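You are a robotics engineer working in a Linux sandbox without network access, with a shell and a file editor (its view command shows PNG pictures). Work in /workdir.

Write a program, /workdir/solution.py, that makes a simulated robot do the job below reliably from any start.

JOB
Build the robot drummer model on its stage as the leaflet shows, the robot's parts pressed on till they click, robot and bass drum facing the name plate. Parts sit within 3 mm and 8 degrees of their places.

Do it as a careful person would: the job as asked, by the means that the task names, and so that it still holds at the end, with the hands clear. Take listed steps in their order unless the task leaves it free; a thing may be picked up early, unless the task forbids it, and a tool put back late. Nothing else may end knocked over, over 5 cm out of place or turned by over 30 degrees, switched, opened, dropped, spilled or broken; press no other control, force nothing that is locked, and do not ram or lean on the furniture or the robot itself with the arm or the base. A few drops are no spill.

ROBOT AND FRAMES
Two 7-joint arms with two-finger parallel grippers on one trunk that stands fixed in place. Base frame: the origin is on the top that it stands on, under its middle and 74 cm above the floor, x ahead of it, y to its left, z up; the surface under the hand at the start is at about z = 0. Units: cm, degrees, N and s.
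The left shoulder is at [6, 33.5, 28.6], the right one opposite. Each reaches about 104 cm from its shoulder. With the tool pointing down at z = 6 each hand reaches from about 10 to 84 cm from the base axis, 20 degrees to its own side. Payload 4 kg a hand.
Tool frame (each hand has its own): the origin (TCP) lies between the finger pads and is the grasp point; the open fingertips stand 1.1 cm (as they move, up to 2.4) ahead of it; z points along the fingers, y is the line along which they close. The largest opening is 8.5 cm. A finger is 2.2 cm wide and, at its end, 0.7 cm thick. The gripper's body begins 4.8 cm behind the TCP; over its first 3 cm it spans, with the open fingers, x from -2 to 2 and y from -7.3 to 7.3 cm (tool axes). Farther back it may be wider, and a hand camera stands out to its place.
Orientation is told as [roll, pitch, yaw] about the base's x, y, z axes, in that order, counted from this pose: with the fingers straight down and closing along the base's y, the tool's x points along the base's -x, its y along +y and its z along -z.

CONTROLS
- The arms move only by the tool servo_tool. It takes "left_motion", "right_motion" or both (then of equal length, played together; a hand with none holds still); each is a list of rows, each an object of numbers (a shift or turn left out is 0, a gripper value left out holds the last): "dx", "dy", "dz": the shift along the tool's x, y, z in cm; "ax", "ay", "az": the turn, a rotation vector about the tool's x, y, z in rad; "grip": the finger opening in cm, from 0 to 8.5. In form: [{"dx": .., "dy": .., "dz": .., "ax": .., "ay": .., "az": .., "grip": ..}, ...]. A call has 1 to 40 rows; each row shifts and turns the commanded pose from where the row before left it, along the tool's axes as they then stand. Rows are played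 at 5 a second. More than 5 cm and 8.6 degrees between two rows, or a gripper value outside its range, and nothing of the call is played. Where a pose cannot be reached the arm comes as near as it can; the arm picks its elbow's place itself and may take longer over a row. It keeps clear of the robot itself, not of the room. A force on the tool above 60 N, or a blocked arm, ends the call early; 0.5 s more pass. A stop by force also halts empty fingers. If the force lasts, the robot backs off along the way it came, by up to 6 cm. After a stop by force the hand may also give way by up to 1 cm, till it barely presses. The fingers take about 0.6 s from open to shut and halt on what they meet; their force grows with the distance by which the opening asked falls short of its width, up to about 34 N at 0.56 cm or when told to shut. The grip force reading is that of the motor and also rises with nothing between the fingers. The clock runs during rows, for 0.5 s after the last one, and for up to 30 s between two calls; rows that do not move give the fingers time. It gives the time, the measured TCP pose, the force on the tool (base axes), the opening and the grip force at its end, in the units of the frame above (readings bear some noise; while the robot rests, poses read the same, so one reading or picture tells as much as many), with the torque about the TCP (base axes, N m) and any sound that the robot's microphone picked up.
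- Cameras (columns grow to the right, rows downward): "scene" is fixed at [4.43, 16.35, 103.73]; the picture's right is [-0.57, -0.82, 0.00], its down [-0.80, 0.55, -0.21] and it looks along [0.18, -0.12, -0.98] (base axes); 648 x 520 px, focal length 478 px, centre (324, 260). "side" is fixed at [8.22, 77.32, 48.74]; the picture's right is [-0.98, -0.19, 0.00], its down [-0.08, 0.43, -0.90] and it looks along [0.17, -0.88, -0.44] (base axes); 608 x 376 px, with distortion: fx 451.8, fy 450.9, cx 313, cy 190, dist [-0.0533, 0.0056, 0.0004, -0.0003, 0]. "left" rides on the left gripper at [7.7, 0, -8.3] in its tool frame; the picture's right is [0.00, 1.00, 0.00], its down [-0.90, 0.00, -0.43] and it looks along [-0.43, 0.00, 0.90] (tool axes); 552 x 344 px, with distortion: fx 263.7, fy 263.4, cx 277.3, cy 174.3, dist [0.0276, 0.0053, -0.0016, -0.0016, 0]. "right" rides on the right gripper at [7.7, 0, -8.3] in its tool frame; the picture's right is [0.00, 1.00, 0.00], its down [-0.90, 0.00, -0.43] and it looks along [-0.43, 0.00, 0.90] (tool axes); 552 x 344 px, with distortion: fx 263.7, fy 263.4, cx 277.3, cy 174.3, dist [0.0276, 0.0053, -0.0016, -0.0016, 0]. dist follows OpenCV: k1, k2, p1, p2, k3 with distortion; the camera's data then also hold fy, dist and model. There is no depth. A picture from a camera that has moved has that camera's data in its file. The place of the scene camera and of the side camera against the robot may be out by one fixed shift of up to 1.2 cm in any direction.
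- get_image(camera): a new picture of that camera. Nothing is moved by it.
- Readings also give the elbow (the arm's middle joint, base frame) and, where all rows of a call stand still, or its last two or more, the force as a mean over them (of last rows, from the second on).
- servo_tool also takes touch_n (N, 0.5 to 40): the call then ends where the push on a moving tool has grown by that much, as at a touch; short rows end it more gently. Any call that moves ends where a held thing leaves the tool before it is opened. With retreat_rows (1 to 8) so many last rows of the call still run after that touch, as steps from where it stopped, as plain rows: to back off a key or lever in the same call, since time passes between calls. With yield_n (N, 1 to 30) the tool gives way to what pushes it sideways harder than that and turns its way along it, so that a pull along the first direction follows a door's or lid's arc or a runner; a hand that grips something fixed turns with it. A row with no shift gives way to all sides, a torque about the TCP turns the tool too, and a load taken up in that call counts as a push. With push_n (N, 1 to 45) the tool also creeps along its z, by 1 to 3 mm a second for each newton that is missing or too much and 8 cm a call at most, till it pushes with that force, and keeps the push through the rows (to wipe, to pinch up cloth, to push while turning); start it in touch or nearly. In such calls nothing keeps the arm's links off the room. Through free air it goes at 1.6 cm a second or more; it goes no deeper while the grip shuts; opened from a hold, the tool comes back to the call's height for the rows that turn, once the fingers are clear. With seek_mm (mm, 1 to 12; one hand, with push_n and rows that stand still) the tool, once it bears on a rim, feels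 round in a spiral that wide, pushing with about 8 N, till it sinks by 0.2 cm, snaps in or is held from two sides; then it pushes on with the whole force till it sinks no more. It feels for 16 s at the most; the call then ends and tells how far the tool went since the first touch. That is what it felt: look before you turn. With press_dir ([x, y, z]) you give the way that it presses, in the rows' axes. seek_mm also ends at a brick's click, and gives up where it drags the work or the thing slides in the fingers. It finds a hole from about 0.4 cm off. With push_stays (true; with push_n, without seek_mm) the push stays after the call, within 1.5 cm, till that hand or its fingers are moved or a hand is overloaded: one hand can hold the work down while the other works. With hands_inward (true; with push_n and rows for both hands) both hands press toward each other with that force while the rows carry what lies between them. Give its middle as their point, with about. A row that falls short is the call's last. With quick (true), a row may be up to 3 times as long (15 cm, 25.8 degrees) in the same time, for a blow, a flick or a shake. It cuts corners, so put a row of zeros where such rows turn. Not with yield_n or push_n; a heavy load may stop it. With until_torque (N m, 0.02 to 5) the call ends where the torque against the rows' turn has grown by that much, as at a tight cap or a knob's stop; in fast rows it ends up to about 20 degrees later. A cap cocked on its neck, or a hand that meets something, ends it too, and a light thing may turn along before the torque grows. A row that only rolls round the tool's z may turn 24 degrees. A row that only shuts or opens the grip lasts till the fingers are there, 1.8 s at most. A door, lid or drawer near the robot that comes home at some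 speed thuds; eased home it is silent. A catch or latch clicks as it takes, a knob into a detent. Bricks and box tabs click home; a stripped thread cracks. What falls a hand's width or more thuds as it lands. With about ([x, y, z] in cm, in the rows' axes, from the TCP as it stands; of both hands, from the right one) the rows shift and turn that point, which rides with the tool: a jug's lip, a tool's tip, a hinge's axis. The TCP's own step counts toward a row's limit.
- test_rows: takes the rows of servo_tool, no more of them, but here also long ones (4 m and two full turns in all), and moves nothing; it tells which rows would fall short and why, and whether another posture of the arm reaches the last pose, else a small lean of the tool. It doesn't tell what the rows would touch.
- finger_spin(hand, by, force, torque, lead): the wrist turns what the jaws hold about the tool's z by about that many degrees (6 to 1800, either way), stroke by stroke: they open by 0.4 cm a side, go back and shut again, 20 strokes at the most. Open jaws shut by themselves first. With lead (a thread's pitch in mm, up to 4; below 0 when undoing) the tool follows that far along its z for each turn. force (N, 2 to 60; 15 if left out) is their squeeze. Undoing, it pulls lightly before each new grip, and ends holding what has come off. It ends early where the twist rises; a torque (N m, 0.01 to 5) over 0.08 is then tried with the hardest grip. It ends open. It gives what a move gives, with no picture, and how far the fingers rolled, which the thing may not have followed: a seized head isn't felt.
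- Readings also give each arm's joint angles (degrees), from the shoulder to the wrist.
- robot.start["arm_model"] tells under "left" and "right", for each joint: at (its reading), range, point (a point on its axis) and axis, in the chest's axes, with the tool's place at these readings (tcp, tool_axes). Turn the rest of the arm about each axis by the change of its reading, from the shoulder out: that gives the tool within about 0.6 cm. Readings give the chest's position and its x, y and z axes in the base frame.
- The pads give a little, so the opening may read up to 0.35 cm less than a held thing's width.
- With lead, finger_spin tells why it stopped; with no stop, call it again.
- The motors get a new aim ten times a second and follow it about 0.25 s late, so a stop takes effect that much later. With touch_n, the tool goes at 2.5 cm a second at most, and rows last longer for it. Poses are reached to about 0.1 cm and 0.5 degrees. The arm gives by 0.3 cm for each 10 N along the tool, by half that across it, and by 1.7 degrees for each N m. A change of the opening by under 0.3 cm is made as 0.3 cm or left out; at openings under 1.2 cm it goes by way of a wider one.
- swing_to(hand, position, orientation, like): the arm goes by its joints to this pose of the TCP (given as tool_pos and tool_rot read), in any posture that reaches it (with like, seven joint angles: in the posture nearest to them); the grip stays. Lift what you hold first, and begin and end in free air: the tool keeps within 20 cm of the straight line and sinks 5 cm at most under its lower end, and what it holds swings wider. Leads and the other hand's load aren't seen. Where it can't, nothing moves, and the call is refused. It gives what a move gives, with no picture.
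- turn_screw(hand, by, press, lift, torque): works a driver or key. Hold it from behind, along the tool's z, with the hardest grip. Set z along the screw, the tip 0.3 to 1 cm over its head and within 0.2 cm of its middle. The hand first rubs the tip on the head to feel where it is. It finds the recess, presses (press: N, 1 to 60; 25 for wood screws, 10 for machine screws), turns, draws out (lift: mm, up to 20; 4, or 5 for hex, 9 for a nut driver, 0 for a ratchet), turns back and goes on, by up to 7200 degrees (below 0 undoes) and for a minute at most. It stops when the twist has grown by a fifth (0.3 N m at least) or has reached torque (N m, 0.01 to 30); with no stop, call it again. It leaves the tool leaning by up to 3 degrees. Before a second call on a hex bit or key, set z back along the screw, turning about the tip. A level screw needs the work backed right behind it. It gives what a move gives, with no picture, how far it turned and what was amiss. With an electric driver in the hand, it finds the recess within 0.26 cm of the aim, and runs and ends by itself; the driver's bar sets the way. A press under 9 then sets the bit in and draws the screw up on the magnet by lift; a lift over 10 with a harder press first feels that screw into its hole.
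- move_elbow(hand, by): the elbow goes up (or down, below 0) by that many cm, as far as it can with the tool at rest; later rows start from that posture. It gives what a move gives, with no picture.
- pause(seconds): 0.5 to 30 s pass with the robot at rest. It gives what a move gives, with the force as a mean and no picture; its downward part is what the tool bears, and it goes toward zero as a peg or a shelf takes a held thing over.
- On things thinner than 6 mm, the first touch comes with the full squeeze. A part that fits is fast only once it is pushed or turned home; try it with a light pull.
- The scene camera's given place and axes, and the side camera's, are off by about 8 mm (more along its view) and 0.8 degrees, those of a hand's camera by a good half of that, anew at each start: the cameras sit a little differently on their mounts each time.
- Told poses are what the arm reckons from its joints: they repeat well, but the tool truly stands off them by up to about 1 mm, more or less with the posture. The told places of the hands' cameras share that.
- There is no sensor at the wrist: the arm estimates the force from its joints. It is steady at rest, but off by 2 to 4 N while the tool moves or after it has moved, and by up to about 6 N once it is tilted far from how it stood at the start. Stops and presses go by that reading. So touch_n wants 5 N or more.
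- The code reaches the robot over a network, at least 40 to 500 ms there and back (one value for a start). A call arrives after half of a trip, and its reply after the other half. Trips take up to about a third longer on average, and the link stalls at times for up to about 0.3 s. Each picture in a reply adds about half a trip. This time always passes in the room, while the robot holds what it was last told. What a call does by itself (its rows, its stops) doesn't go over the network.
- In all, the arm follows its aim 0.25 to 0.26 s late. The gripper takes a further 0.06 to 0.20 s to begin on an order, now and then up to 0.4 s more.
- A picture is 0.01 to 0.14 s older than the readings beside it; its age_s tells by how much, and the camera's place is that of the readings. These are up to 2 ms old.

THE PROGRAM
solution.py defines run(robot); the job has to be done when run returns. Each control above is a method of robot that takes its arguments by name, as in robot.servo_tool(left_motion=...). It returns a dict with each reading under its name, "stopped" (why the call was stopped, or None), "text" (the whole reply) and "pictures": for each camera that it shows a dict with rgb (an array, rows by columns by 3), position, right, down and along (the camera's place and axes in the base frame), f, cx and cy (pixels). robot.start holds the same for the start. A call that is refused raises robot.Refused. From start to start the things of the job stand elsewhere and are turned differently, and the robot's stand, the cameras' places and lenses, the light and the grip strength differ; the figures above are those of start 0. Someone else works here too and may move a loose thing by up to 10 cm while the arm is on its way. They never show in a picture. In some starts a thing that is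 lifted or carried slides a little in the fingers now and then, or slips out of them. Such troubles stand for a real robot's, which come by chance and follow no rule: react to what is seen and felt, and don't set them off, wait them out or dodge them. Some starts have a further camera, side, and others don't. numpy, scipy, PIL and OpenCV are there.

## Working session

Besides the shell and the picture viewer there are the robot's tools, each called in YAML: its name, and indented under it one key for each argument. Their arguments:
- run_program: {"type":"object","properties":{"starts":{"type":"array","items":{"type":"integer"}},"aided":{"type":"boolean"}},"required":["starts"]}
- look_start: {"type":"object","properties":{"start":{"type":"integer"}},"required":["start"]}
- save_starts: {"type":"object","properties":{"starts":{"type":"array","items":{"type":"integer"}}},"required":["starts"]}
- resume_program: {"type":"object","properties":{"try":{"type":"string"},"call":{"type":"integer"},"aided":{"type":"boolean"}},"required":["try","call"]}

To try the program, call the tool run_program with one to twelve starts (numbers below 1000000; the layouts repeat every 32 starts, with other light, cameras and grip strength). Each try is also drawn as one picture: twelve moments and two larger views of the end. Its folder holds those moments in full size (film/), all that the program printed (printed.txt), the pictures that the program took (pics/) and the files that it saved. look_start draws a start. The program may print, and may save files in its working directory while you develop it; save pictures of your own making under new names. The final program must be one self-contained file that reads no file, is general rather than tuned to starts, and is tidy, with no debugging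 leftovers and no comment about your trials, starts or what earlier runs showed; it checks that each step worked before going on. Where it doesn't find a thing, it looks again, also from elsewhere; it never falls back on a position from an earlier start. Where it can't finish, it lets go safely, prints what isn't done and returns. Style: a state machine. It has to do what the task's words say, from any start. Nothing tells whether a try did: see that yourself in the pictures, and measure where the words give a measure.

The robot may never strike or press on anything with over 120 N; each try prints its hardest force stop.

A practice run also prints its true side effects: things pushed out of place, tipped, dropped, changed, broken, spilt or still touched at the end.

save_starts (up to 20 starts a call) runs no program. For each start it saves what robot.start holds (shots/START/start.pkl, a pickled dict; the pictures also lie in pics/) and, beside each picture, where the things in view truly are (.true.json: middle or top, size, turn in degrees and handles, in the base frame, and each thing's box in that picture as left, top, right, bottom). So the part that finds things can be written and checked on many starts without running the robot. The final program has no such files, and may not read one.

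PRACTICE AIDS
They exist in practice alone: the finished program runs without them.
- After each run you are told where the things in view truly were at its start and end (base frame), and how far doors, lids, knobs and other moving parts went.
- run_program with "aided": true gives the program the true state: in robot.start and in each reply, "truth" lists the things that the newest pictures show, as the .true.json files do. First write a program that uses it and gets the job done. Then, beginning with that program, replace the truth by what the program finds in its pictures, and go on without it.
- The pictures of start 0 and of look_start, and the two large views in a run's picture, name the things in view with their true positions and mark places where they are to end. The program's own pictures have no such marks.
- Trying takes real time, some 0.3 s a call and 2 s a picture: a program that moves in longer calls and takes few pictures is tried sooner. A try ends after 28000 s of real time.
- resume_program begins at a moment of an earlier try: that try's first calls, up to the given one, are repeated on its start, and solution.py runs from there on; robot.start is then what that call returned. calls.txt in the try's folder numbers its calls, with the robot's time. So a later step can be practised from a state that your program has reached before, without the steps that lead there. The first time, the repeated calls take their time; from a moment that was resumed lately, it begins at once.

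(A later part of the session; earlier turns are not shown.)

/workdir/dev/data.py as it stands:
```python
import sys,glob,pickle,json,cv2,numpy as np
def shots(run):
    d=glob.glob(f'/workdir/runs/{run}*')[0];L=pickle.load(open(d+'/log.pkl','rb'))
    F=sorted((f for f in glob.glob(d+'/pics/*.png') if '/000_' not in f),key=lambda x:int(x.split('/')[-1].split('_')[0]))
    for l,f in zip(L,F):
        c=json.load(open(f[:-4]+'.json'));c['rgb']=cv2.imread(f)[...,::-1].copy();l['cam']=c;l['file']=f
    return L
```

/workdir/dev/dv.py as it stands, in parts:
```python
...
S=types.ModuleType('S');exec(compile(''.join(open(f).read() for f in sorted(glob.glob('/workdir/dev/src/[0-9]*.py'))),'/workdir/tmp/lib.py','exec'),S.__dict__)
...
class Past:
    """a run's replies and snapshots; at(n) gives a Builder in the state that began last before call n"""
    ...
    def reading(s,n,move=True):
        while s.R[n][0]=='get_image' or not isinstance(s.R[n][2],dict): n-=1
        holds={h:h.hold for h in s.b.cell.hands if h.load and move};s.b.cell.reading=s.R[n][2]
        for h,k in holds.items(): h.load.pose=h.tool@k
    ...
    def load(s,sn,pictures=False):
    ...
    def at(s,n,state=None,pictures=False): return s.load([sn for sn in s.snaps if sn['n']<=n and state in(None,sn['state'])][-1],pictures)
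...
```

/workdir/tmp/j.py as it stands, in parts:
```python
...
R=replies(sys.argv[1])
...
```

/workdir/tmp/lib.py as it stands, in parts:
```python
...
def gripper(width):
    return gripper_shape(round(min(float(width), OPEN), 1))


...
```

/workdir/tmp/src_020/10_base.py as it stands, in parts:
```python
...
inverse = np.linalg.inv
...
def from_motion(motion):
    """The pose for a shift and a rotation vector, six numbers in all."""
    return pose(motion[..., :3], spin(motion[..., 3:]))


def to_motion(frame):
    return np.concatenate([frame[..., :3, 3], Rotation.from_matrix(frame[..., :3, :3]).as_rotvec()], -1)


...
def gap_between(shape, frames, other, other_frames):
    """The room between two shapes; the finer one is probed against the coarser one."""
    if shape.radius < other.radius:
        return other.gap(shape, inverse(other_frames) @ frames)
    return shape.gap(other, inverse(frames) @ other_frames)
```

View /workdir/tmp/a14.png

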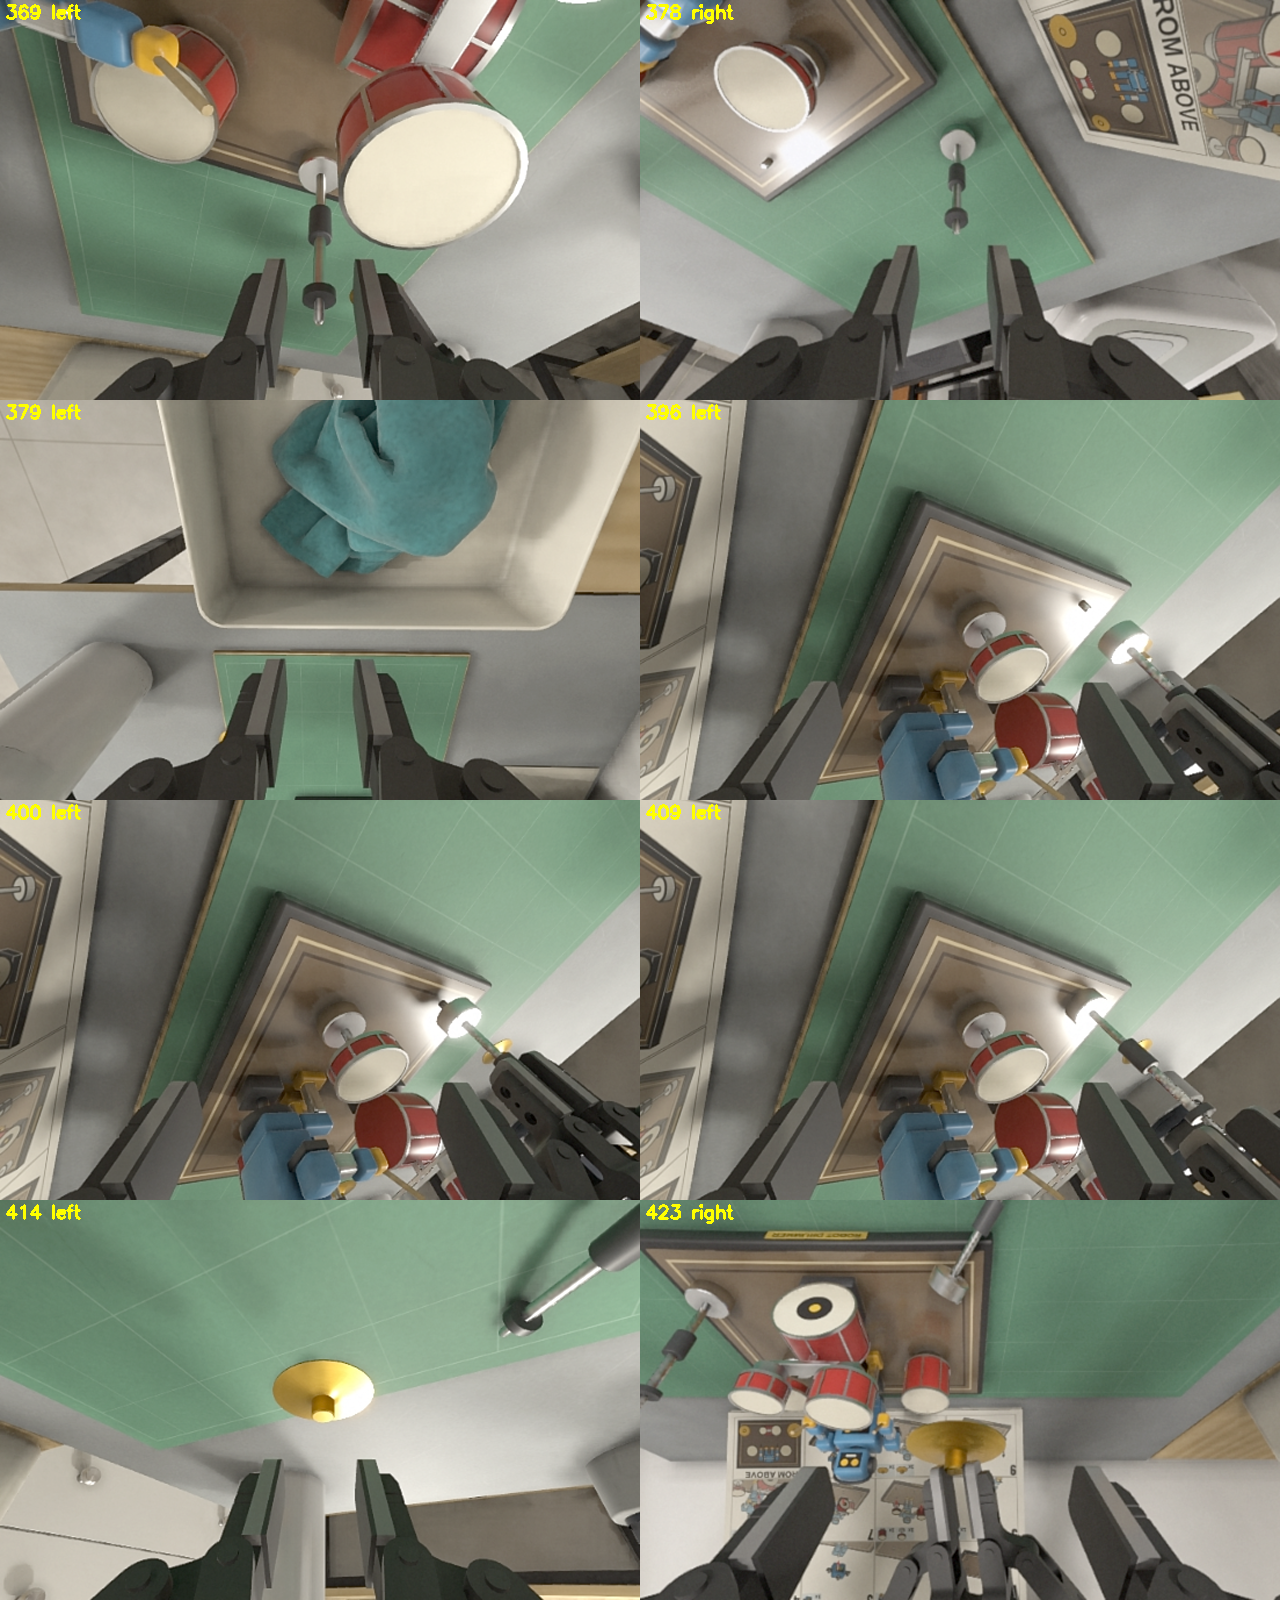

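```bash
cd /workdir; cat dev/dv.py; cat dev/rec.py; cat tmp/j.py; ls runs/026_start14 runs/026_start14/film; sed -n 1,35p dev/src/20_models.py
```

```text
import sys,time; sys.path[:0]=['/workdir','/workdir/dev']
import glob,re,types,pickle
import numpy as np,cv2
np.set_printoptions(precision=2,suppress=True,linewidth=170)
S=types.ModuleType('S');exec(compile(''.join(open(f).read() for f in sorted(glob.glob('/workdir/dev/src/[0-9]*.py'))),'/workdir/tmp/lib.py','exec'),S.__dict__)
open('/workdir/tmp/lib.py','w').write(''.join(open(f).read() for f in sorted(glob.glob('/workdir/dev/src/[0-9]*.py'))))
from data import shots
from mont import mont
from truth import truth
class H:
    def __init__(s,n): s.name=n;s.mount=np.eye(4)
def pics(run):
    hands={n:H(n) for n in ('left','right')};L=shots(run)
    for l in L:
        l['pic']=S.Picture(hands[l['hand']],l['cam'],[(S.gripper(l['widths'][n]),l['tools'][n]) for n in hands])
    return L,hands
COL=[(0,255,0),(0,128,255),(255,255,0),(255,0,255),(0,0,255),(0,255,255),(255,255,255),(0,255,0),(0,100,255),(255,0,255)]
def draw(pic,placed,centre=None,size=110,scale=4,solids=(),rot=True):
    cam=pic.camera
    if centre is None: centre=pic.project(S.carry(placed[0][1],placed[0][0].centre[None]))[0][0]
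    M=np.array([[scale,0,scale*(size/2-centre[0])],[0,scale,scale*(size/2-centre[1])]],float)
    im=cv2.warpAffine((255*(pic.rgb[...,::-1]/255.)**.8).astype(np.uint8),M,(int(size*scale),int(size*scale)),flags=cv2.INTER_CUBIC)
    for i,(sh,fr) in enumerate(placed):
        P,N,a,b=S.outline(pic,cam,sh,fr,[*solids,*pic.screens,*placed[:i],*placed[i+1:]])
        if not len(P): continue
        uv=pic.project(P)[0]@M[:,:2].T+M[:,2]
        for q,c in zip(uv,sh.colours[a]): cv2.circle(im,(int(q[0]*16),int(q[1]*16)),16,COL[c],-1,cv2.LINE_AA,4)
    return cv2.rotate(im,cv2.ROTATE_180) if rot else im
def calibrate(L,hands,T0,shape,reaches=(14,10,7,5,3,2,2)):
    g=S.Guess(T0,(1,1,.01),(.02,.02,3));m={h:S.Guess(S.EYE,.6,.6) for h in hands.values()}
    P=[l['pic'] for l in L]
    f,c=S.settle([(shape,g,S.EYE)],P,[],reaches,m)
    for h in m: h.mount=h.mount@m[h].pose
    return g.pose,f
def mo(T):
    v=S.to_motion(T);return np.r_[v[:3],np.degrees(v[3:])]

def oldpics(run,hands):
    import json
    out=[]
    for f in sorted(glob.glob(f'/workdir/runs/{run}*/pics/*.png')):
        n=f[:-4].split('_')[-1]
        if n not in hands or '/000_' in f: continue
        c=json.load(open(f[:-4]+'.json'));c['rgb']=cv2.imread(f)[...,::-1].copy()
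        cam=S.pose((7.7,0,-8.3),S.axes((-.4304,0,.9026),(0,1,0)))
        out.append(dict(pic=S.Picture(hands[n],c,[(S.gripper(8.5),S.camera_pose(c)@S.inverse(cam))]),file=f,n=f.split('/')[-1][:3]))
    return out
def true_pose(t,shape):
    return S.pose(t['centre'])@S.turn(S.Z,t['yaw'])@S.pose(-shape.centre*(1,1,0)-(0,0,t['size'][2]/2))
def fitdims(src,call,groups,rounds=(4,3,2,2,2),sig=.15,fixed=()):
    """groups: (pictures, Guess, solids). src: function source."""
    lits=[];
    for li,line in enumerate(src.split('\n')):
        for m in re.finditer(r'(?<![\w.])\d+\.\d+',line): lits.append((li,m.start(),m.end(),float(m.group())))
    keys=sorted({(l[0],l[3]) for l in lits if l[3] not in fixed and '#fix' not in src.split('\n')[l[0]]});x0=np.array([k[1] for k in keys]);x=x0.copy()
    def text(x,fmt='%.5f'):
        L=src.split('\n')
        for li,a,b,v in lits[::-1]:
            if (li,v) in keys: L[li]=L[li][:a]+fmt%x[keys.index((li,v))]+L[li][b:]
        return '\n'.join(L)
    def build(x):
        ns=dict(S.__dict__);exec(text(x),ns);return eval(call,ns)
    for reach in rounds:
        sh=build(x);D=[(build(x+d),build(x-d)) for d in np.eye(len(x))*.004]
        n=len(x)+6*len(groups);A=[];b=[];W=[]
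        for gi,(P,g,sol) in enumerate(groups):
            S.settle([(sh,g,S.EYE)],P,sol,(reach+1,reach))
            for p in P:
                cam=p.camera;pts,nor,own,out=S.outline(p,cam,sh,g.pose,[*sol,*p.screens])
                if not len(pts): continue
                flat=(nor@cam[:3,:3])[:,:2];o,w=S.find_edges(p,p.project(pts)[0],S.unit(flat),sh.colours[own],out,reach)
                pull=nor*(p.focal/((pts-cam[:3,3])@cam[:3,2])/S.length(flat))[:,None]@g.pose[:3,:3];loc=S.carry(S.inverse(g.pose),pts)
                J=np.zeros((len(pts),n));J[:,len(x)+6*gi:len(x)+6*gi+6]=np.c_[pull,np.cross(loc,pull)]
                for k in np.unique(own):
                    m=own==k;V=sh.pieces[k].points;dn=S.length(loc[m][:,None]-V);sup=pull[m]@V.T;sup=(sup-sup.max(1,keepdims=True))/S.length(pull[m])[:,None]
                    ww=np.exp(sup/.01)/(dn+.02);ww/=ww.sum(1,keepdims=True)
                    for j,(a,c) in enumerate(D):
                        dV=(a.pieces[k].points-c.pieces[k].points)/.008
                        if np.abs(dV).max()>1e-3: J[m,j]=((ww@dV)*pull[m]).sum(1)
                A.append(J);b.append(o);W.append(w)
        A=np.vstack(A);b=np.concatenate(b);W=np.concatenate(W)
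        fi=np.r_[np.full(len(x),sig),np.concatenate([g.spread for _,g,_ in groups])]**-2.;c0=np.r_[x-x0,np.concatenate([S.to_motion(g.change) for _,g,_ in groups])];st=np.zeros(n)
        for sc in (reach,reach/2,reach/3,reach/3):
            wt=A.T*W/(1+((b-A@st)/sc)**2);Hs=wt@A+np.diag(fi);st=np.linalg.solve(Hs,wt@b-fi*c0)
        x=x+st[:len(x)]
        for gi,(_,g,_) in enumerate(groups): g.change=g.change@S.from_motion(st[len(x)+6*gi:][:6])
    print(text(x,'%.2f'),'\n  med res %.2f'%np.median(np.abs(b)))
    return build(x)
def source(name,f='/workdir/dev/src/21_parts.py'):
    s=open(f).read();a=s.index(f'def {name}(');return s[a:s.index('\n\n\n',a)]
_R={}
def run13(n):
    if n not in _R:
        L,h=pics(f'013_start{n}');M=pickle.load(open('/workdir/tmp/mounts.pkl','rb'))[f'013_start{n}']
        for k in h: h[k].mount=M[k]
        _R[n]=(L,h)
    return _R[n]
def part_groups(n,name,idx,held,shape,yaw_fix=0,round_=False):
    """on-table group and held group"""
    L,h=run13(n)
    def tp(l,near=None):
        ts=[t for t in l['truth'] if t['name']==name]
        if not ts: return None
        cam=l['pic'].camera
        t=min(ts,key=lambda t:S.angle(S.unit(np.array(t['centre'])-cam[:3,3]),cam[:3,2]))
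        return S.pose(t['centre'])@S.turn(S.Z,t['yaw']+yaw_fix)@S.pose(-shape.centre*(1,1,0)-(0,0,t['size'][2]/2)),t
    G=[]
    T,t=tp(L[idx[0]]);G.append(([L[i]['pic'] for i in idx],S.Guess(T,(.3,.3,.15),(.5,.5,.1 if round_ else 5)),[]))
    if held:
        T,t2=tp(L[held[0]]) or tp(L[held[1]]);G.append(([L[i]['pic'] for i in held],S.Guess(T,(.3,.3,.2),(3,3,.1 if round_ else 5)),[]))
    return G
def show(G,shape,out='/workdir/tmp/a.png',size=110,scale=3.4,cols=4):
    mont([draw(p,[(shape,g.pose)],size=size,scale=scale*1.,rot=False) for P,g,_ in G for p in P],out,cols)
def wire(pic,placed,scale=1.5,gamma=.6):
    im=cv2.resize(pic.rgb[...,::-1].copy(),None,fx=scale,fy=scale,interpolation=cv2.INTER_CUBIC)
    im=(255*(im/255.)**gamma).astype(np.uint8)
    for sh,fr in placed:
      for p in sh.pieces:
        P=S.carry(fr,p.points);loc=(P-pic.camera[:3,3])@pic.camera[:3,2]
        if loc.min()<2: continue
        uv=pic.project(P)[0]*scale
        cv2.polylines(im,[cv2.convexHull(np.int32(uv))],True,(0,255,0),1,cv2.LINE_AA)
    return im
def replies(run):
    d=glob.glob(f'/workdir/runs/{run}')[0];out=[]
    with open(d+'/replies.pkl','rb') as f:
        while True:
            try: out.append(pickle.load(f))
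            except EOFError: break
    return out
def decode(r):
    if isinstance(r,dict):
        r=dict(r);r['pictures']={c:{**p,'rgb':cv2.imdecode(p['rgb'],1)} for c,p in r['pictures'].items()}
    return r
class Replay:
    class Refused(Exception): pass
    class End(BaseException): pass
    def __init__(s,run,stop=None,start=0):
        s.R=replies(run);s.start=decode(s.R[0][2]);s.i=start;s.stop=stop or len(s.R)
    def __getattr__(s,name):
        def call(**k):
            s.i+=1
            if s.i>=min(s.stop,len(s.R)): raise s.End()
            n,_,r=s.R[s.i]
            if n!=name: raise s.End(f'diverged at {s.i}: {n} vs {name}')
            if isinstance(r,str): raise s.Refused(r)
            return decode(r)
        return call
def all_pictures(run,upto=None):
    """cell and the pictures of a run, without replaying the program"""
    rp=Replay(run);cell=S.Cell(rp);P=[]
    for i,(n,k,r) in enumerate(rp.R):
        if n=='get_image':
            rp.i=i-1;p=[h for h in cell.hands if h.name==k['camera']][0].picture();p.n=i;p.truth=r.get('truth');p.clock=cell.reading['clock'];P.append(p)
            if upto and len(P)>=upto: break
        elif isinstance(r,dict): cell.reading=r
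    return cell,P
CLS=np.array([(60,140,60),(60,100,150),(255,120,0),(0,0,255),(0,230,255),(220,255,255),(150,150,150),(30,30,30)],np.uint8)
def classmap(p): return CLS[p.classes.argmax(-1)]
NAMES={'legs':'seated robot legs','torso':'robot torso','right arm':'robot arm','left arm':'robot arm','head':'robot head','snare drum':'model snare drum','floor tom':'model floor tom','bass drum':'model bass drum','large tom':'large model tom','small tom':'small model tom',"large cymbal's stand":'model cymbal stand',"small cymbal's stand":'model cymbal stand','large cymbal':'large model cymbal','small cymbal':'small model cymbal'}
def room(n):
    cell,P=all_pictures(f'015_start{n}');sc=S.Scene(cell);st,bo,le,m=pickle.load(open('/workdir/tmp/rooms.pkl','rb'))[n]
    sc.stage.pose,sc.leaflet.pose,sc.unseen.pose=st,le,None;sc.board.pose=sc.furniture.pose=sc.rack.pose=bo
    for h,k in zip(cell.hands,m): h.mount=k
    return cell,sc,P
def versus(part,T,tr):
    c=S.carry(T,part.shape.centre[None])[0];ts=[t for t in tr if t['name']==NAMES[part.name]]
    if not ts: return 'no truth',False
    t=min(ts,key=lambda t:S.length(c-t['centre']));d=S.length(c-t['centre']);tilt=S.angle(T[:3,2],S.Z);yaw=np.degrees(np.arctan2(T[1,0],T[0,0]))
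    dy=0 if part.kind.is_round else (yaw-t['yaw']+180)%360-180
    return 'd %.2f tilt %3.0f/%3.0f dyaw %4.0f'%(d,tilt,t['tilt'],dy),d<.7 and abs(tilt-t['tilt'])<12 and (abs(dy)<12 or t['tilt']>40)
def staged(n,k):
    cell,sc,P=room(n)
    for p,T in zip(sc.parts,pickle.load(open(f'/workdir/tmp/parts{n}.pkl','rb'))): p.pose=T
    for p in sc.parts[:k]: p.pose=p.seat;p.seated=True
    return cell,sc,S.Planner(cell),sc.parts[k]
def why(cell,hand,part,frame,top=8):
    G,W,C=part.kind.grasps;T=(frame@part.kind.spins[:,None]@G).reshape(-1,4,4);W=np.tile(W,len(part.kind.spins))
    tilt=S.angle(T[:,:3,2],-S.Z);lee=np.min([hand.leeway(f) for f in (T,T@S.BACK,S.LIFT@T)],0);ok=(tilt<72)&(lee>4);print(hand.name,'tilt ok',(tilt<72).sum(),'reach ok',ok.sum())
    idx=np.flatnonzero(ok);things=[t for t in cell.things if t.pose is not None and t is not part];R=np.full((len(things),len(idx)),9.)
    for i,t in enumerate(things):
        for w in np.unique(W[idx]):
            m=W[idx]==w;t0=T[idx[m]]
            for f,sp in ((t0,0),(t0,S.SPARE),(t0@S.shift(z=-2.5),S.SPARE),(t0@S.BACK,S.SPARE),(S.LIFT@t0,0)):
                R[i,m]=np.minimum(R[i,m],cell.clearance(hand,f,w+sp,skip=[o for o in cell.things if o is not t]))
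    for j in np.argsort(-R.min(0))[:top]: print('   g',idx[j]%len(G),'w',W[idx[j]],'tilt %d lee %d'%(tilt[idx[j]],lee[idx[j]]),[(things[i].name,round(float(R[i,j]),2)) for i in np.argsort(R[:,j])[:2]])
def replay(run,stop=None,folder=None):
    import os;folder=folder or '/workdir/tmp';S.pickle=pickle;S.time=time
    exec(open('/workdir/dev/log.py').read(),S.__dict__);S._logged(folder)
    class R(Replay):
        def __getattr__(s,name):
            f=Replay.__getattr__(s,name)
            def call(**k):
                s.n=s.i+1;return f(**k)
            return call
    rp=R(run,stop);rp.n=0;b=S.Builder(rp)
    try: b.run()
    except Replay.End as e: print('end',e)
    return b
def snaps(run):
    out=[]
    with open(glob.glob(f'/workdir/runs/{run}')[0]+'/snaps.pkl','rb') as f:
        while True:
            try: out.append(pickle.load(f))
            except EOFError: return out
class Past:
    """a run's replies and snapshots; at(n) gives a Builder in the state that began last before call n"""
    def __init__(s,run):
        s.rp=Replay(run);s.R=s.rp.R;s.snaps=snaps(run);s.b=S.Builder(s.rp)
    def reading(s,n,move=True):
        while s.R[n][0]=='get_image' or not isinstance(s.R[n][2],dict): n-=1
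        holds={h:h.hold for h in s.b.cell.hands if h.load and move};s.b.cell.reading=s.R[n][2]
        for h,k in holds.items(): h.load.pose=h.tool@k
    def picture(s,n):
        c=s.b.cell;old=c.reading;keep=[(h.load,h.load.pose) for h in c.hands if h.load];s.reading(n);s.rp.i=n-1
        p=[h for h in c.hands if h.name==s.R[n][1]['camera']][0].picture();p.n=n;c.reading=old
        for l,T in keep: l.pose=T
        return p
    def pictures(s,a,b): return [s.picture(n) for n in range(a,b+1) if s.R[n][0]=='get_image']
    def load(s,sn,pictures=False):
        b=s.b;sc=b.scene;vars(b).update(sn['builder']);b.part=None if sn['part'] is None else sc.parts[sn['part']]
        b.hand=next((h for h in b.cell.hands if h.name==sn['hand']),None)
        for t,d in zip(b.cell.things,sn['things']): vars(t).update({k:v for k,v in d.items() if k in('pose','seated','clicked','done','certain','tries')})
        for h,d in zip(b.cell.hands,sn['hands']): vars(h).update({k:v for k,v in d.items() if k!='hold'});h.first_hold=d.get('first_hold',d.get('hold'));h.load=None if d['load'] is None else sc.parts[d['load']]
        s.reading(sn['n'],False)
        if pictures:
            for p,L in zip(sc.parts,sn['pictures']): p.pictures=[s.picture(n) for n in L if n] if p is b.part else []
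        return b
    def at(s,n,state=None,pictures=False): return s.load([sn for sn in s.snaps if sn['n']<=n and state in(None,sn['state'])][-1],pictures)
def why_path(c,hand,end,w,count=8):
    ld=hand.load and (hand.load.shape,hand.hold);start=hand.aim;sr,er=c.clearance(hand,np.array([start,end]),w,ld,[hand.load])
    import collections;K=collections.Counter()
    for k,d in enumerate(c.detours(hand,start,end)):
        path=start[None];res=None
        for stop in [*d,end]:
            if np.allclose(stop,path[-1],atol=1e-3): continue
            legs=[S.glide(path[-1],stop,l) for l in (0,1)];ok=[l for l in legs if hand.leeway(l).min()>min(hand.leeway(start[None])[0]-1,0)]
            if not ok:
                j=hand.posture(legs[0])[0];res='joint%d'%(1+np.minimum(j-S.JOINT_LOW,S.JOINT_HIGH-j).min(0).argmin()),'';break
            path=np.concatenate([path,ok[0]])
        else:
            want=np.minimum(1.7,np.min([h+.1*np.maximum(S.length(path[:,:3,3]-t[:3,3])-6,0) for h,t in((sr,start),(er,end))],0))-.2
            R={t.name:(c.clearance(hand,path,w,ld,[o for o in c.things if o is not t])-want) for t in c.things if t.pose is not None and t is not hand.load}
            n=min(R,key=lambda n:R[n].min());res=n if R[n].min()<0 else 'OK','%.2f at %s'%(R[n].min(),path[R[n].argmin(),:3,3].round())
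        K[res[0]]+=1
        if k<count: print('  ',k,*res,end=';')
    print('\n  ',K)


# ---- dev only: records the robot's replies for offline replay
import pickle, time
class Recorder:
    def __init__(s, robot):
        s.robot=robot; s.start=robot.start; s.Refused=robot.Refused; s.f=open('replies.pkl','wb'); s.dump('start',{},robot.start,True); s.n=0
    def dump(s,name,k,r,keep):
        if isinstance(r,dict):
            r=dict(r);r['pictures']={c:{**p,'rgb':cv2.imencode('.png',np.uint8(p['rgb']))[1]} for c,p in (r.get('pictures') or {}).items() if keep}
        pickle.dump((name,k,r),s.f);s.f.flush()
    def __getattr__(s,name):
        def call(**k):
            s.n+=1
            try: r=getattr(s.robot,name)(**k)
            except s.Refused as e: s.dump(name,k,str(e),False);raise
            s.dump(name,k,r,name=='get_image');return r
        return call
from dv import *
R=replies(sys.argv[1])
a,b=int(sys.argv[2]),int(sys.argv[3])
for i in range(a,b):
    n,k,r=R[i]
    if n=='get_image': continue
    if not isinstance(r,dict): print(i,n,'REF',r[:200]);continue
    h='left' if ('left_motion' in k or k.get('hand')=='left') else 'right'
    rows=len(k.get(h+'_motion',[]))
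    print(i,n[:6],h[0],rows,'%.0f'%r['clock'],np.array(r[h+'_tool_pos']),np.array(r[h+'_tool_rot']).round(),np.array(r[h+'_joint angles']).round(),np.array(r[h+'_elbow']).round(),(r['stopped'] or '')[:150])
runs/026_start14:
calls.txt
film
film.png
log.txt
pics
printed.txt
replies.pkl
snaps.pkl
solution.py

runs/026_start14/film:
00_0s.png
01_60s.png
02_101s.png
03_203s.png
04_291s.png
05_453s.png
06_635s.png
07_923s.png
08_1083s.png
09_1344s.png
10_1572s.png
11_1937s.png
# --------------------------------------------------------------------------------------------- models

OPEN = 8.5
SPARE = 1.5  # how much wider than a part the fingers open to take it


def fingertip_reach(width):
    """How far the fingertips stand ahead of the TCP at this opening."""
    return np.sqrt(5.75 ** 2 - (width / 2 - 0.57) ** 2) - 3.3


def gripper(width):
    return gripper_shape(round(min(float(width), OPEN), 1))


@functools.cache
def gripper_shape(width):
    def prism(half, *outline):
        return Piece(DARK, [(x, y, z) for x in (-half, half) for y, z in outline])

    y, z, shut = width / 2, fingertip_reach(width), 1 - width / OPEN
    knuckle = (6.8 - 0.65 * shut ** 2, -8.7 + 2.5 * shut)
    finger = (block(DARK, (-1.1, 1.1), (y, y + 0.8), (z - 3.75, z)),
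              prism(0.8, (y + 0.7, z - 0.5), (y + 1.3, z - 0.9), (y + 1.4, z - 4), (y + 0.7, z - 4)),
              prism(1.35, (y + 0.2, z - 3.8), (y + 1.4, z - 3.1), (y + 3.1, z - 4.7), (y + 3.1, z - 5.6), (y + 0.2, z - 5)),
              prism(1.95, (y + 0.15, z - 4.1), (y + 1.2, z - 3.8), (y + 1.5, z - 4.7), (2.2, -8), (0.7, -7.6)),
              prism(1.3, (y + 3.15, z - 5), knuckle, (knuckle[0] - 0.3, knuckle[1] - 0.7), (3, -9.2), (y + 1, z - 5)))
    return Shape(*mirrored(*finger, flip=(1, -1, 1)),
                 block(DARK, (-2, 2), (-3.7, 3.7), (-8, -6.3)),
                 disc(DARK, 3.9, (-16, -7.8)),
                 block(DARK, (-5.4, -3), (-1.5, 1.5), (-12.5, -8.5)),
                 block(DARK, (3, 9.8), (-2, 2), (-12.5, -7.6)),
                 block(GREY, (0, 7.5), (-4.6, 4.6), (-18, -14.5)))
```

View /workdir/tmp/a16.png

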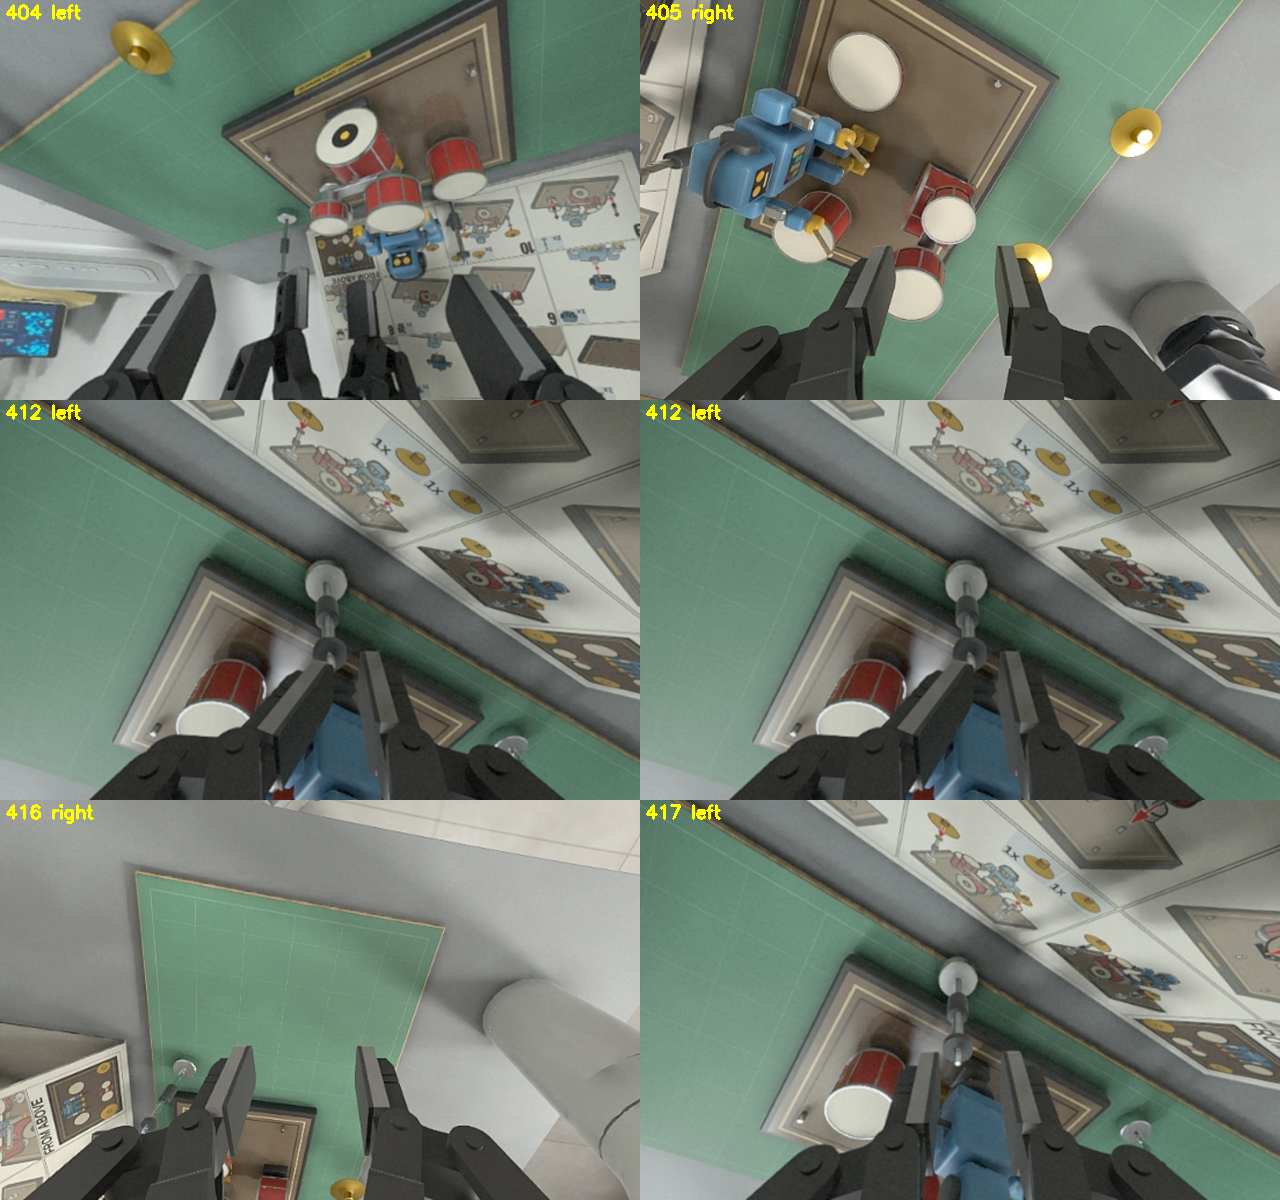

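```bash
cd /workdir; cat > dev/near.py <<'EOF'
# fine clearance of the commanded paths: dev/py dev/near.py RUN a b [limit]
from dv import *
from scipy.spatial.transform import Rotation
def rows_of(k):
    h='left' if 'left_motion' in k else 'right'
    return h,k[h+'_motion']
def fine(path,n=5,smooth=0):
    out=[path[0][None]]
    for a,b in zip(path,path[1:]):
        m=S.to_motion(S.inverse(a)@b);out.append(a@S.from_motion(np.arange(1,n+1)[:,None]/n*m))
    out=np.concatenate(out)
    if smooth:
        from scipy.ndimage import uniform_filter1d
        p=uniform_filter1d(np.r_[[out[0,:3,3]]*smooth,out[:,:3,3],[out[-1,:3,3]]*smooth],smooth,axis=0,mode='nearest')[smooth:-smooth]
        out=out.copy();out[:,:3,3]=p
    return out
def scan(run,a,b,limit=0.6,show=True):
    P=Past(run);res=[]
    for n in range(a,min(b,len(P.R))):
        name,k,r=P.R[n]
        if name!='servo_tool' or not isinstance(r,dict) or 'touch_n' in k or 'push_n' in k: continue
        bld=P.at(n-1);P.reading(n-1);c=bld.cell
        hn,rows=rows_of(k);hand=[h for h in c.hands if h.name==hn][0]
        if len(rows)<2: continue
        path=[hand.tool]
        for row in rows: path.append(path[-1]@S.from_motion(np.array([row.get(x,0) for x in('dx','dy','dz','ax','ay','az')])))
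        path=np.array(path);F=fine(path,4,5);w0=hand.width;w1=r[hn+'_width']
        for t in c.things:
            if t.pose is None or t is hand.load or t.name in('what has not been seen yet',): continue
            g=np.minimum(S.gap_between(S.gripper(w1),F,t.shape,t.pose),np.where(np.arange(len(F))<12,S.gap_between(S.gripper(w0),F,t.shape,t.pose),9))
            gl=S.gap_between(hand.load.shape,F@hand.hold,t.shape,t.pose) if hand.load else g*0+9
            g=np.minimum(g,gl)
            if g.min()<limit and g.min()<min(g[0],g[-1])-0.1 or g.min()<0.1 and not hand.load:
                i=g.argmin();res.append((n,t.name,g.min()))
                if show: print(run,'#%d'%n,hn,bld.part and bld.part.name,'|',t.name,'min %.2f at row %.1f/%d'%(g.min(),i/4,len(rows)),'ends %.2f %.2f'%(g[0],g[-1]),F[i,:3,3],'w %.1f>%.1f'%(w0,w1),'rows:',g[::4][max(i//4-1,0):i//4+3])
    return res
if __name__=='__main__':
    scan(sys.argv[1],int(sys.argv[2]),int(sys.argv[3]),float(sys.argv[4]) if len(sys.argv)>4 else .6)
EOF
dev/py dev/near.py 026_start14 366 424 2; dev/py dev/near.py 026_start16 400 420 2; dev/py tmp/j.py 026_start16 403 420 | cut -c1-220; sed -n 150,263p dev/src/10_base.py
```

```text
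026_start14 #373 right small cymbal's stand | small cymbal's stand min -0.36 at row 11.8/15 ends 2.88 0.65 [ 47.17 -19.64  13.34] w 2.7>2.7 rows: [ 0.99  0.16 -0.14  0.47]
026_start14 #380 right small cymbal's stand | small cymbal's stand min 1.86 at row 2.8/11 ends 2.98 3.54 [ 46.1  -17.18  16.52] w 2.7>8.5 rows: [2.43 2.2  3.81 3.64]
026_start14 #385 right small cymbal's stand | small cymbal's stand min 0.87 at row 30.0/36 ends 1.50 1.09 [ 42.88 -20.08  14.99] w 8.5>2.8 rows: [1.15 0.87 0.93 1.01]
026_start14 #391 right small cymbal's stand | small cymbal's stand min -0.17 at row 1.8/5 ends -0.05 -0.17 [ 45.58 -19.47   9.67] w 1.2>1.2 rows: [-0.05 -0.13 -0.17 -0.17]
026_start14 #395 left small cymbal's stand | leaflet min 1.00 at row 4.8/32 ends 6.74 4.80 [50.46 17.99 17.7 ] w 8.5>8.5 rows: [2.98 1.87 1.12 1.74]
026_start14 #395 left small cymbal's stand | torso min 1.93 at row 26.5/32 ends 9.00 3.50 [46.26 -4.97 13.59] w 8.5>8.5 rows: [2.25 2.3  2.08 2.19]
026_start14 #395 left small cymbal's stand | left arm min 1.75 at row 25.5/32 ends 9.00 3.53 [46.15 -3.4  14.38] w 8.5>8.5 rows: [2.53 1.79 1.94 2.11]
026_start14 #395 left small cymbal's stand | head min 1.22 at row 24.0/32 ends 9.00 4.45 [46.15 -1.93 15.71] w 8.5>8.5 rows: [1.28 1.22 1.59 2.2 ]
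026_start14 #411 left large cymbal | torso min 1.65 at row 3.2/5 ends 3.22 2.01 [46.44 -7.88 14.01] w 8.5>2.8 rows: [2.61 1.85 1.85 2.01]
026_start14 #411 left large cymbal | left arm min 1.33 at row 3.2/5 ends 3.25 2.03 [46.44 -7.88 14.01] w 8.5>2.8 rows: [2.73 1.62 1.54 2.03]
026_start14 #413 left large cymbal | torso min 1.49 at row 0.5/22 ends 1.78 8.80 [45.   -3.43 17.16] w 2.8>2.8 rows: [1.78 1.94 3.23]
026_start14 #413 left large cymbal | right arm min 1.65 at row 4.5/22 ends 4.48 5.30 [38.38  5.   16.11] w 2.8>2.8 rows: [2.59 2.02 2.08 3.22]
026_start14 #413 left large cymbal | large tom min 1.52 at row 6.5/22 ends 5.00 7.33 [36.54  6.49 14.74] w 2.8>2.8 rows: [1.82 1.59 1.65 2.08]
026_start14 #413 left large cymbal | large cymbal's stand min -0.40 at row 8.8/22 ends 8.75 4.48 [34.52  8.25 13.37] w 2.8>2.8 rows: [ 0.77 -0.1  -0.38 -0.39]
026_start14 #418 left large cymbal | large cymbal min -0.11 at row 0.0/5 ends -0.11 1.54 [21.75 21.13  4.35] w 1.3>1.3 rows: [-0.11  0.15  0.6 ]
026_start14 #420 left large cymbal | head min 1.44 at row 26.5/36 ends 10.37 5.26 [32.66 19.28 18.59] w 1.3>1.3 rows: [3.21 1.48 1.49 3.43]
026_start14 #420 left large cymbal | large tom min 1.02 at row 25.0/36 ends 7.34 4.32 [31.73 19.38 17.18] w 1.3>1.3 rows: [1.16 1.02 1.03 2.45]
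026_start14 #420 left large cymbal | small tom min 1.42 at row 25.8/36 ends 8.85 6.04 [32.2  19.32 17.88] w 1.3>1.3 rows: [2.03 1.48 1.68 3.45]
026_start14 #420 left large cymbal | small cymbal min 2.00 at row 2.8/36 ends 2.93 9.00 [23.19 21.69  7.74] w 1.3>1.3 rows: [2.94 2.06 2.05 3.59]
026_start14 #422 right large cymbal | small tom min 1.62 at row 3.2/13 ends 3.34 8.06 [ 30.88 -10.26  16.49] w 2.6>8.5 rows: [2.72 1.83 1.89 2.24]
026_start16 #409 left large cymbal's stand | torso min 1.72 at row 28.0/29 ends 6.00 2.10 [45.2  -2.83 17.69] w 8.5>2.7 rows: [1.84 1.72 2.1 ]
026_start16 #409 left large cymbal's stand | head min 0.71 at row 27.5/29 ends 7.62 0.98 [44.78 -2.81 17.8 ] w 8.5>2.7 rows: [0.87 0.79 0.93 0.98]
026_start16 #411 left large cymbal's stand | large cymbal's stand min -0.02 at row 8.0/11 ends 3.91 0.75 [49.95  1.05 13.88] w 2.7>2.9 rows: [ 0.7  -0.02  0.58  0.75]
403 servo_ r 5 788 [32.24 -5.19 19.08] [  0.   1. 118.] [  66.   19.   24.  109.   -8.   55. -100.] [ 12. -21.  68.] 
406 servo_ r 9 793 [ 35.34 -31.25  23.09] [  0.   0. 104.] [ 39.   3.  38. 119.  -2.  58. -76.] [  9. -32.  71.] 
407 swing_ r 0 796 [ 35.46 -31.23  23.19] [ -0.   0. 105.] [  8.   4.   5. 118.  -0.  58. -78.] [  9. -33.  71.] 
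408 servo_ r 5 798 [ 31.93 -37.98  24.06] [  0.  -0. 100.] [  0.  -1.  12. 121.   0.  60. -69.] [  5. -34.  71.] 
409 servo_ l 29 805 [46.06 -2.88 17.43] [  -2.    6. -179.] [ 68.  40.  41.  83. -22.  63. -26.] [17.  8. 61.] 
410 move_e l 0 806 [46.09 -2.86 17.47] [  -2.    6. -179.] [ 57.  36.  21.  83.  -8.  60. -38.] [20. 12. 62.] 
411 servo_ l 11 809 [49.71  2.22 13.26] [   0.   -0. -148.] [ 49.  41.  24.  83. -18.  60. -53.] [25. 12. 60.] 
413 servo_ l 3 811 [50.    2.22 12.56] [   1.    0. -148.] [ 48.  41.  24.  84. -19.  58. -52.] [25. 13. 60.] stopped in row 2 (left hand): the force on the tool changed by as much as was asked; the commanded pose now li
414 servo_ l 15 812 [50.08  2.17 12.7 ] [   1.    0. -148.] [ 48.  41.  24.  84. -19.  58. -52.] [25. 13. 60.] stopped in row 3 (left hand): the force on the tool changed by as much as was asked; the commanded pose now l
415 servo_ l 6 813 [49.93  2.3  14.86] [   1.   -0. -148.] [ 48.  40.  24.  82. -18.  61. -53.] [24. 13. 61.] stopped in row 3 (left hand): the held thing left the tool; the commanded pose is now the measured one
418 servo_ l 24 820 [52.23  2.63 16.35] [ -6. -10.  49.] [ 31.  36. -12.  85.  21.  55.  79.] [28. 20. 62.] 
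419 swing_ l 0 821 [52.26  2.63 16.38] [ -6. -10.  49.] [38. 36. -1. 85. 13. 53. 86.] [26. 18. 63.] 
    def distances(self, points):
        """The least distance from each piece to each point (pieces x points), below zero inside."""
        heights = self.planes[:, :3] @ np.float32(points).reshape(-1, 3).T
        heights += self.planes[:, 3:]
        return np.array([heights[span].max(0) for span in self.spans])

    def distance(self, points):
        flat = points.reshape(-1, 3)
        chunks = [self.distances(flat[i:i + 4000]).min(0) for i in range(0, max(len(flat), 1), 4000)]
        return np.concatenate(chunks).reshape(points.shape[:-1])

    def hits(self, origins, rays, margin=0.0):
        """How far along each ray each piece, grown by the margin, begins (pieces x rays); inf for a miss."""
        heights = self.planes[:, :3] @ np.float32(origins).reshape(-1, 3).T + self.planes[:, 3:] - margin
        slopes = self.planes[:, :3] @ np.float32(rays).T + 1e-9
        reach = -heights / slopes
        ins, outs = np.where(slopes < 0, reach, -np.inf), np.where(slopes < 0, np.inf, reach)
        enter = np.array([ins[span].max(0) for span in self.spans])
        leave = np.array([outs[span].min(0) for span in self.spans])
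        return np.where((enter < leave) & (enter > 0), enter, np.inf)

    def contour(self, eye):
        """Points on the edges that an eye sees: places, outward normals, their pieces and the colours beside them."""
        points, tangents, owners = [np.zeros((0, 3))], [np.zeros((0, 3))], [np.zeros(0, int)]
        for index, piece in enumerate(self.pieces):
            heights = piece.planes @ np.r_[eye, 1]
            if heights.max() < 0.5:
                continue
            local = (piece.points - eye) @ piece.face_axes[heights.argmax()]
            ring = piece.points[cv2.convexHull(np.float32(local[:, :2] / local[:, 2:]), returnPoints=False)[:, 0]]
            sides = np.roll(ring, -1, 0) - ring
            sight = ring + sides / 2 - eye
            spans = length(np.cross(sides, sight)) / length(sight) ** 2 / PIXEL
            ends = np.cumsum(spans)
            marks = np.arange(1.3, ends[-1], max(2.5, ends[-1] / 240))
            side = np.searchsorted(ends, marks)
            points.append(ring[side] + sides[side] * (1 - (ends[side] - marks) / spans[side])[:, None])
            tangents.append(sides[side])
            owners.append(np.full(len(side), index))
        points, tangents, owners = (np.concatenate(values) for values in (points, tangents, owners))
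        reach, rays = length(points - eye), unit(points - eye)
        normals = unit(np.cross(tangents, rays))
        front, beside = (self.hits(eye, rays + pixels * PIXEL * normals) for pixels in (0, 1.5))
        front[owners, np.arange(len(owners))] = beside[owners, np.arange(len(owners))] = np.inf
        outside = np.where(np.isfinite(beside.min(0)), self.colours[beside.argmin(0)], -1)
        keep = (front.min(0) > reach - 0.06) & (self.colours[owners] != outside)
        return points[keep], normals[keep], owners[keep], outside[keep]

    def sketches(self):
        """For each of the lines of sight: short strokes along the contour, as pairs of points, and its length."""
        strokes, lengths = [], []
        for line in SIGHT_LINES:
            points, normals = self.contour(self.centre + 25 * line)[:2]
            chosen = np.int32(np.arange(48) * 0.618034 % 1 * len(points))
            strokes.append(np.stack([points[chosen], points[chosen] + 0.2 * np.cross(normals[chosen], line)], 1))
            lengths.append(len(points) * 2.5 * PIXEL * 25)
        return np.float32(strokes), np.float32(lengths)

    def skin(self):
        """Points spread evenly over the outside: places, normals, piece numbers and the area of each."""
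        hulls = [ConvexHull(p.points) for p in self.pieces]
        faces = np.vstack([h.points[h.simplices] for h in hulls])
        normals = np.vstack([h.equations[:, :3] for h in hulls])
        owners = np.repeat(np.arange(len(hulls)), [len(h.simplices) for h in hulls])
        areas = np.cumsum(length(np.cross(faces[:, 1] - faces[:, 0], faces[:, 2] - faces[:, 0])) / 2)
        count = 3000
        chosen = np.searchsorted(areas, (np.arange(count) + 0.5) * areas[-1] / count)
        points = np.einsum('ij,ijk->ik', np.random.default_rng(0).dirichlet(np.ones(3), count), faces[chosen])
        lifted = points + 0.06 * normals[chosen]
        outside = np.flatnonzero((self.distance(lifted) > 0) & (self.hits(lifted, -normals[chosen]).argmin(0) == owners[chosen]))
        kept, apart = [outside[0]], np.inf
        while len(kept) < 260:
            apart = np.minimum(apart, length(points[outside] - points[kept[-1]]))
            kept.append(outside[apart.argmax()])
        return points[kept], normals[chosen[kept]], owners[chosen[kept]], areas[-1] * len(outside) / count / len(kept)

    def exposure(self):
        """The area that each point of the skin shows to each of the lines of sight."""
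        points, normals, _, area = self.skin
        return np.float32([area * np.maximum(normals @ line, 0) * (self.hits(points + 20 * line, -line[None]).min(0) > 19.9)
                           for line in SIGHT_LINES])

    def probes(self):
        """The points that stand for the shape in checks for collisions."""
        tips = [p.points[np.unique((p.points @ all_round(14).T).argmax(0))] for p in self.pieces]
        tips = np.vstack(tips)
        return np.vstack([self.skin[0][:140], tips[self.distance(tips) > -0.05]]).astype(np.float32)

    def tips(self):
        """The outermost points."""
        points = np.vstack([p.points for p in self.pieces])
        return np.float32(points[np.unique((points @ all_round(70).T).argmax(0))])

    def gap(self, other, frames):
        """The room between this shape and another at each of its poses in this shape's frame."""
        gaps = self.distance(carry(frames, other.centre[None]))[:, 0] - other.radius
        near = gaps < 3
        if near.any():
            gaps[near] = self.distance(carry(np.float32(frames[near]), other.probes)).min(1)
        return gaps


def gap_between(shape, frames, other, other_frames):
    """The room between two shapes; the finer one is probed against the coarser one."""
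    if shape.radius < other.radius:
        return other.gap(shape, inverse(other_frames) @ frames)
    return shape.gap(other, inverse(frames) @ other_frames)
```

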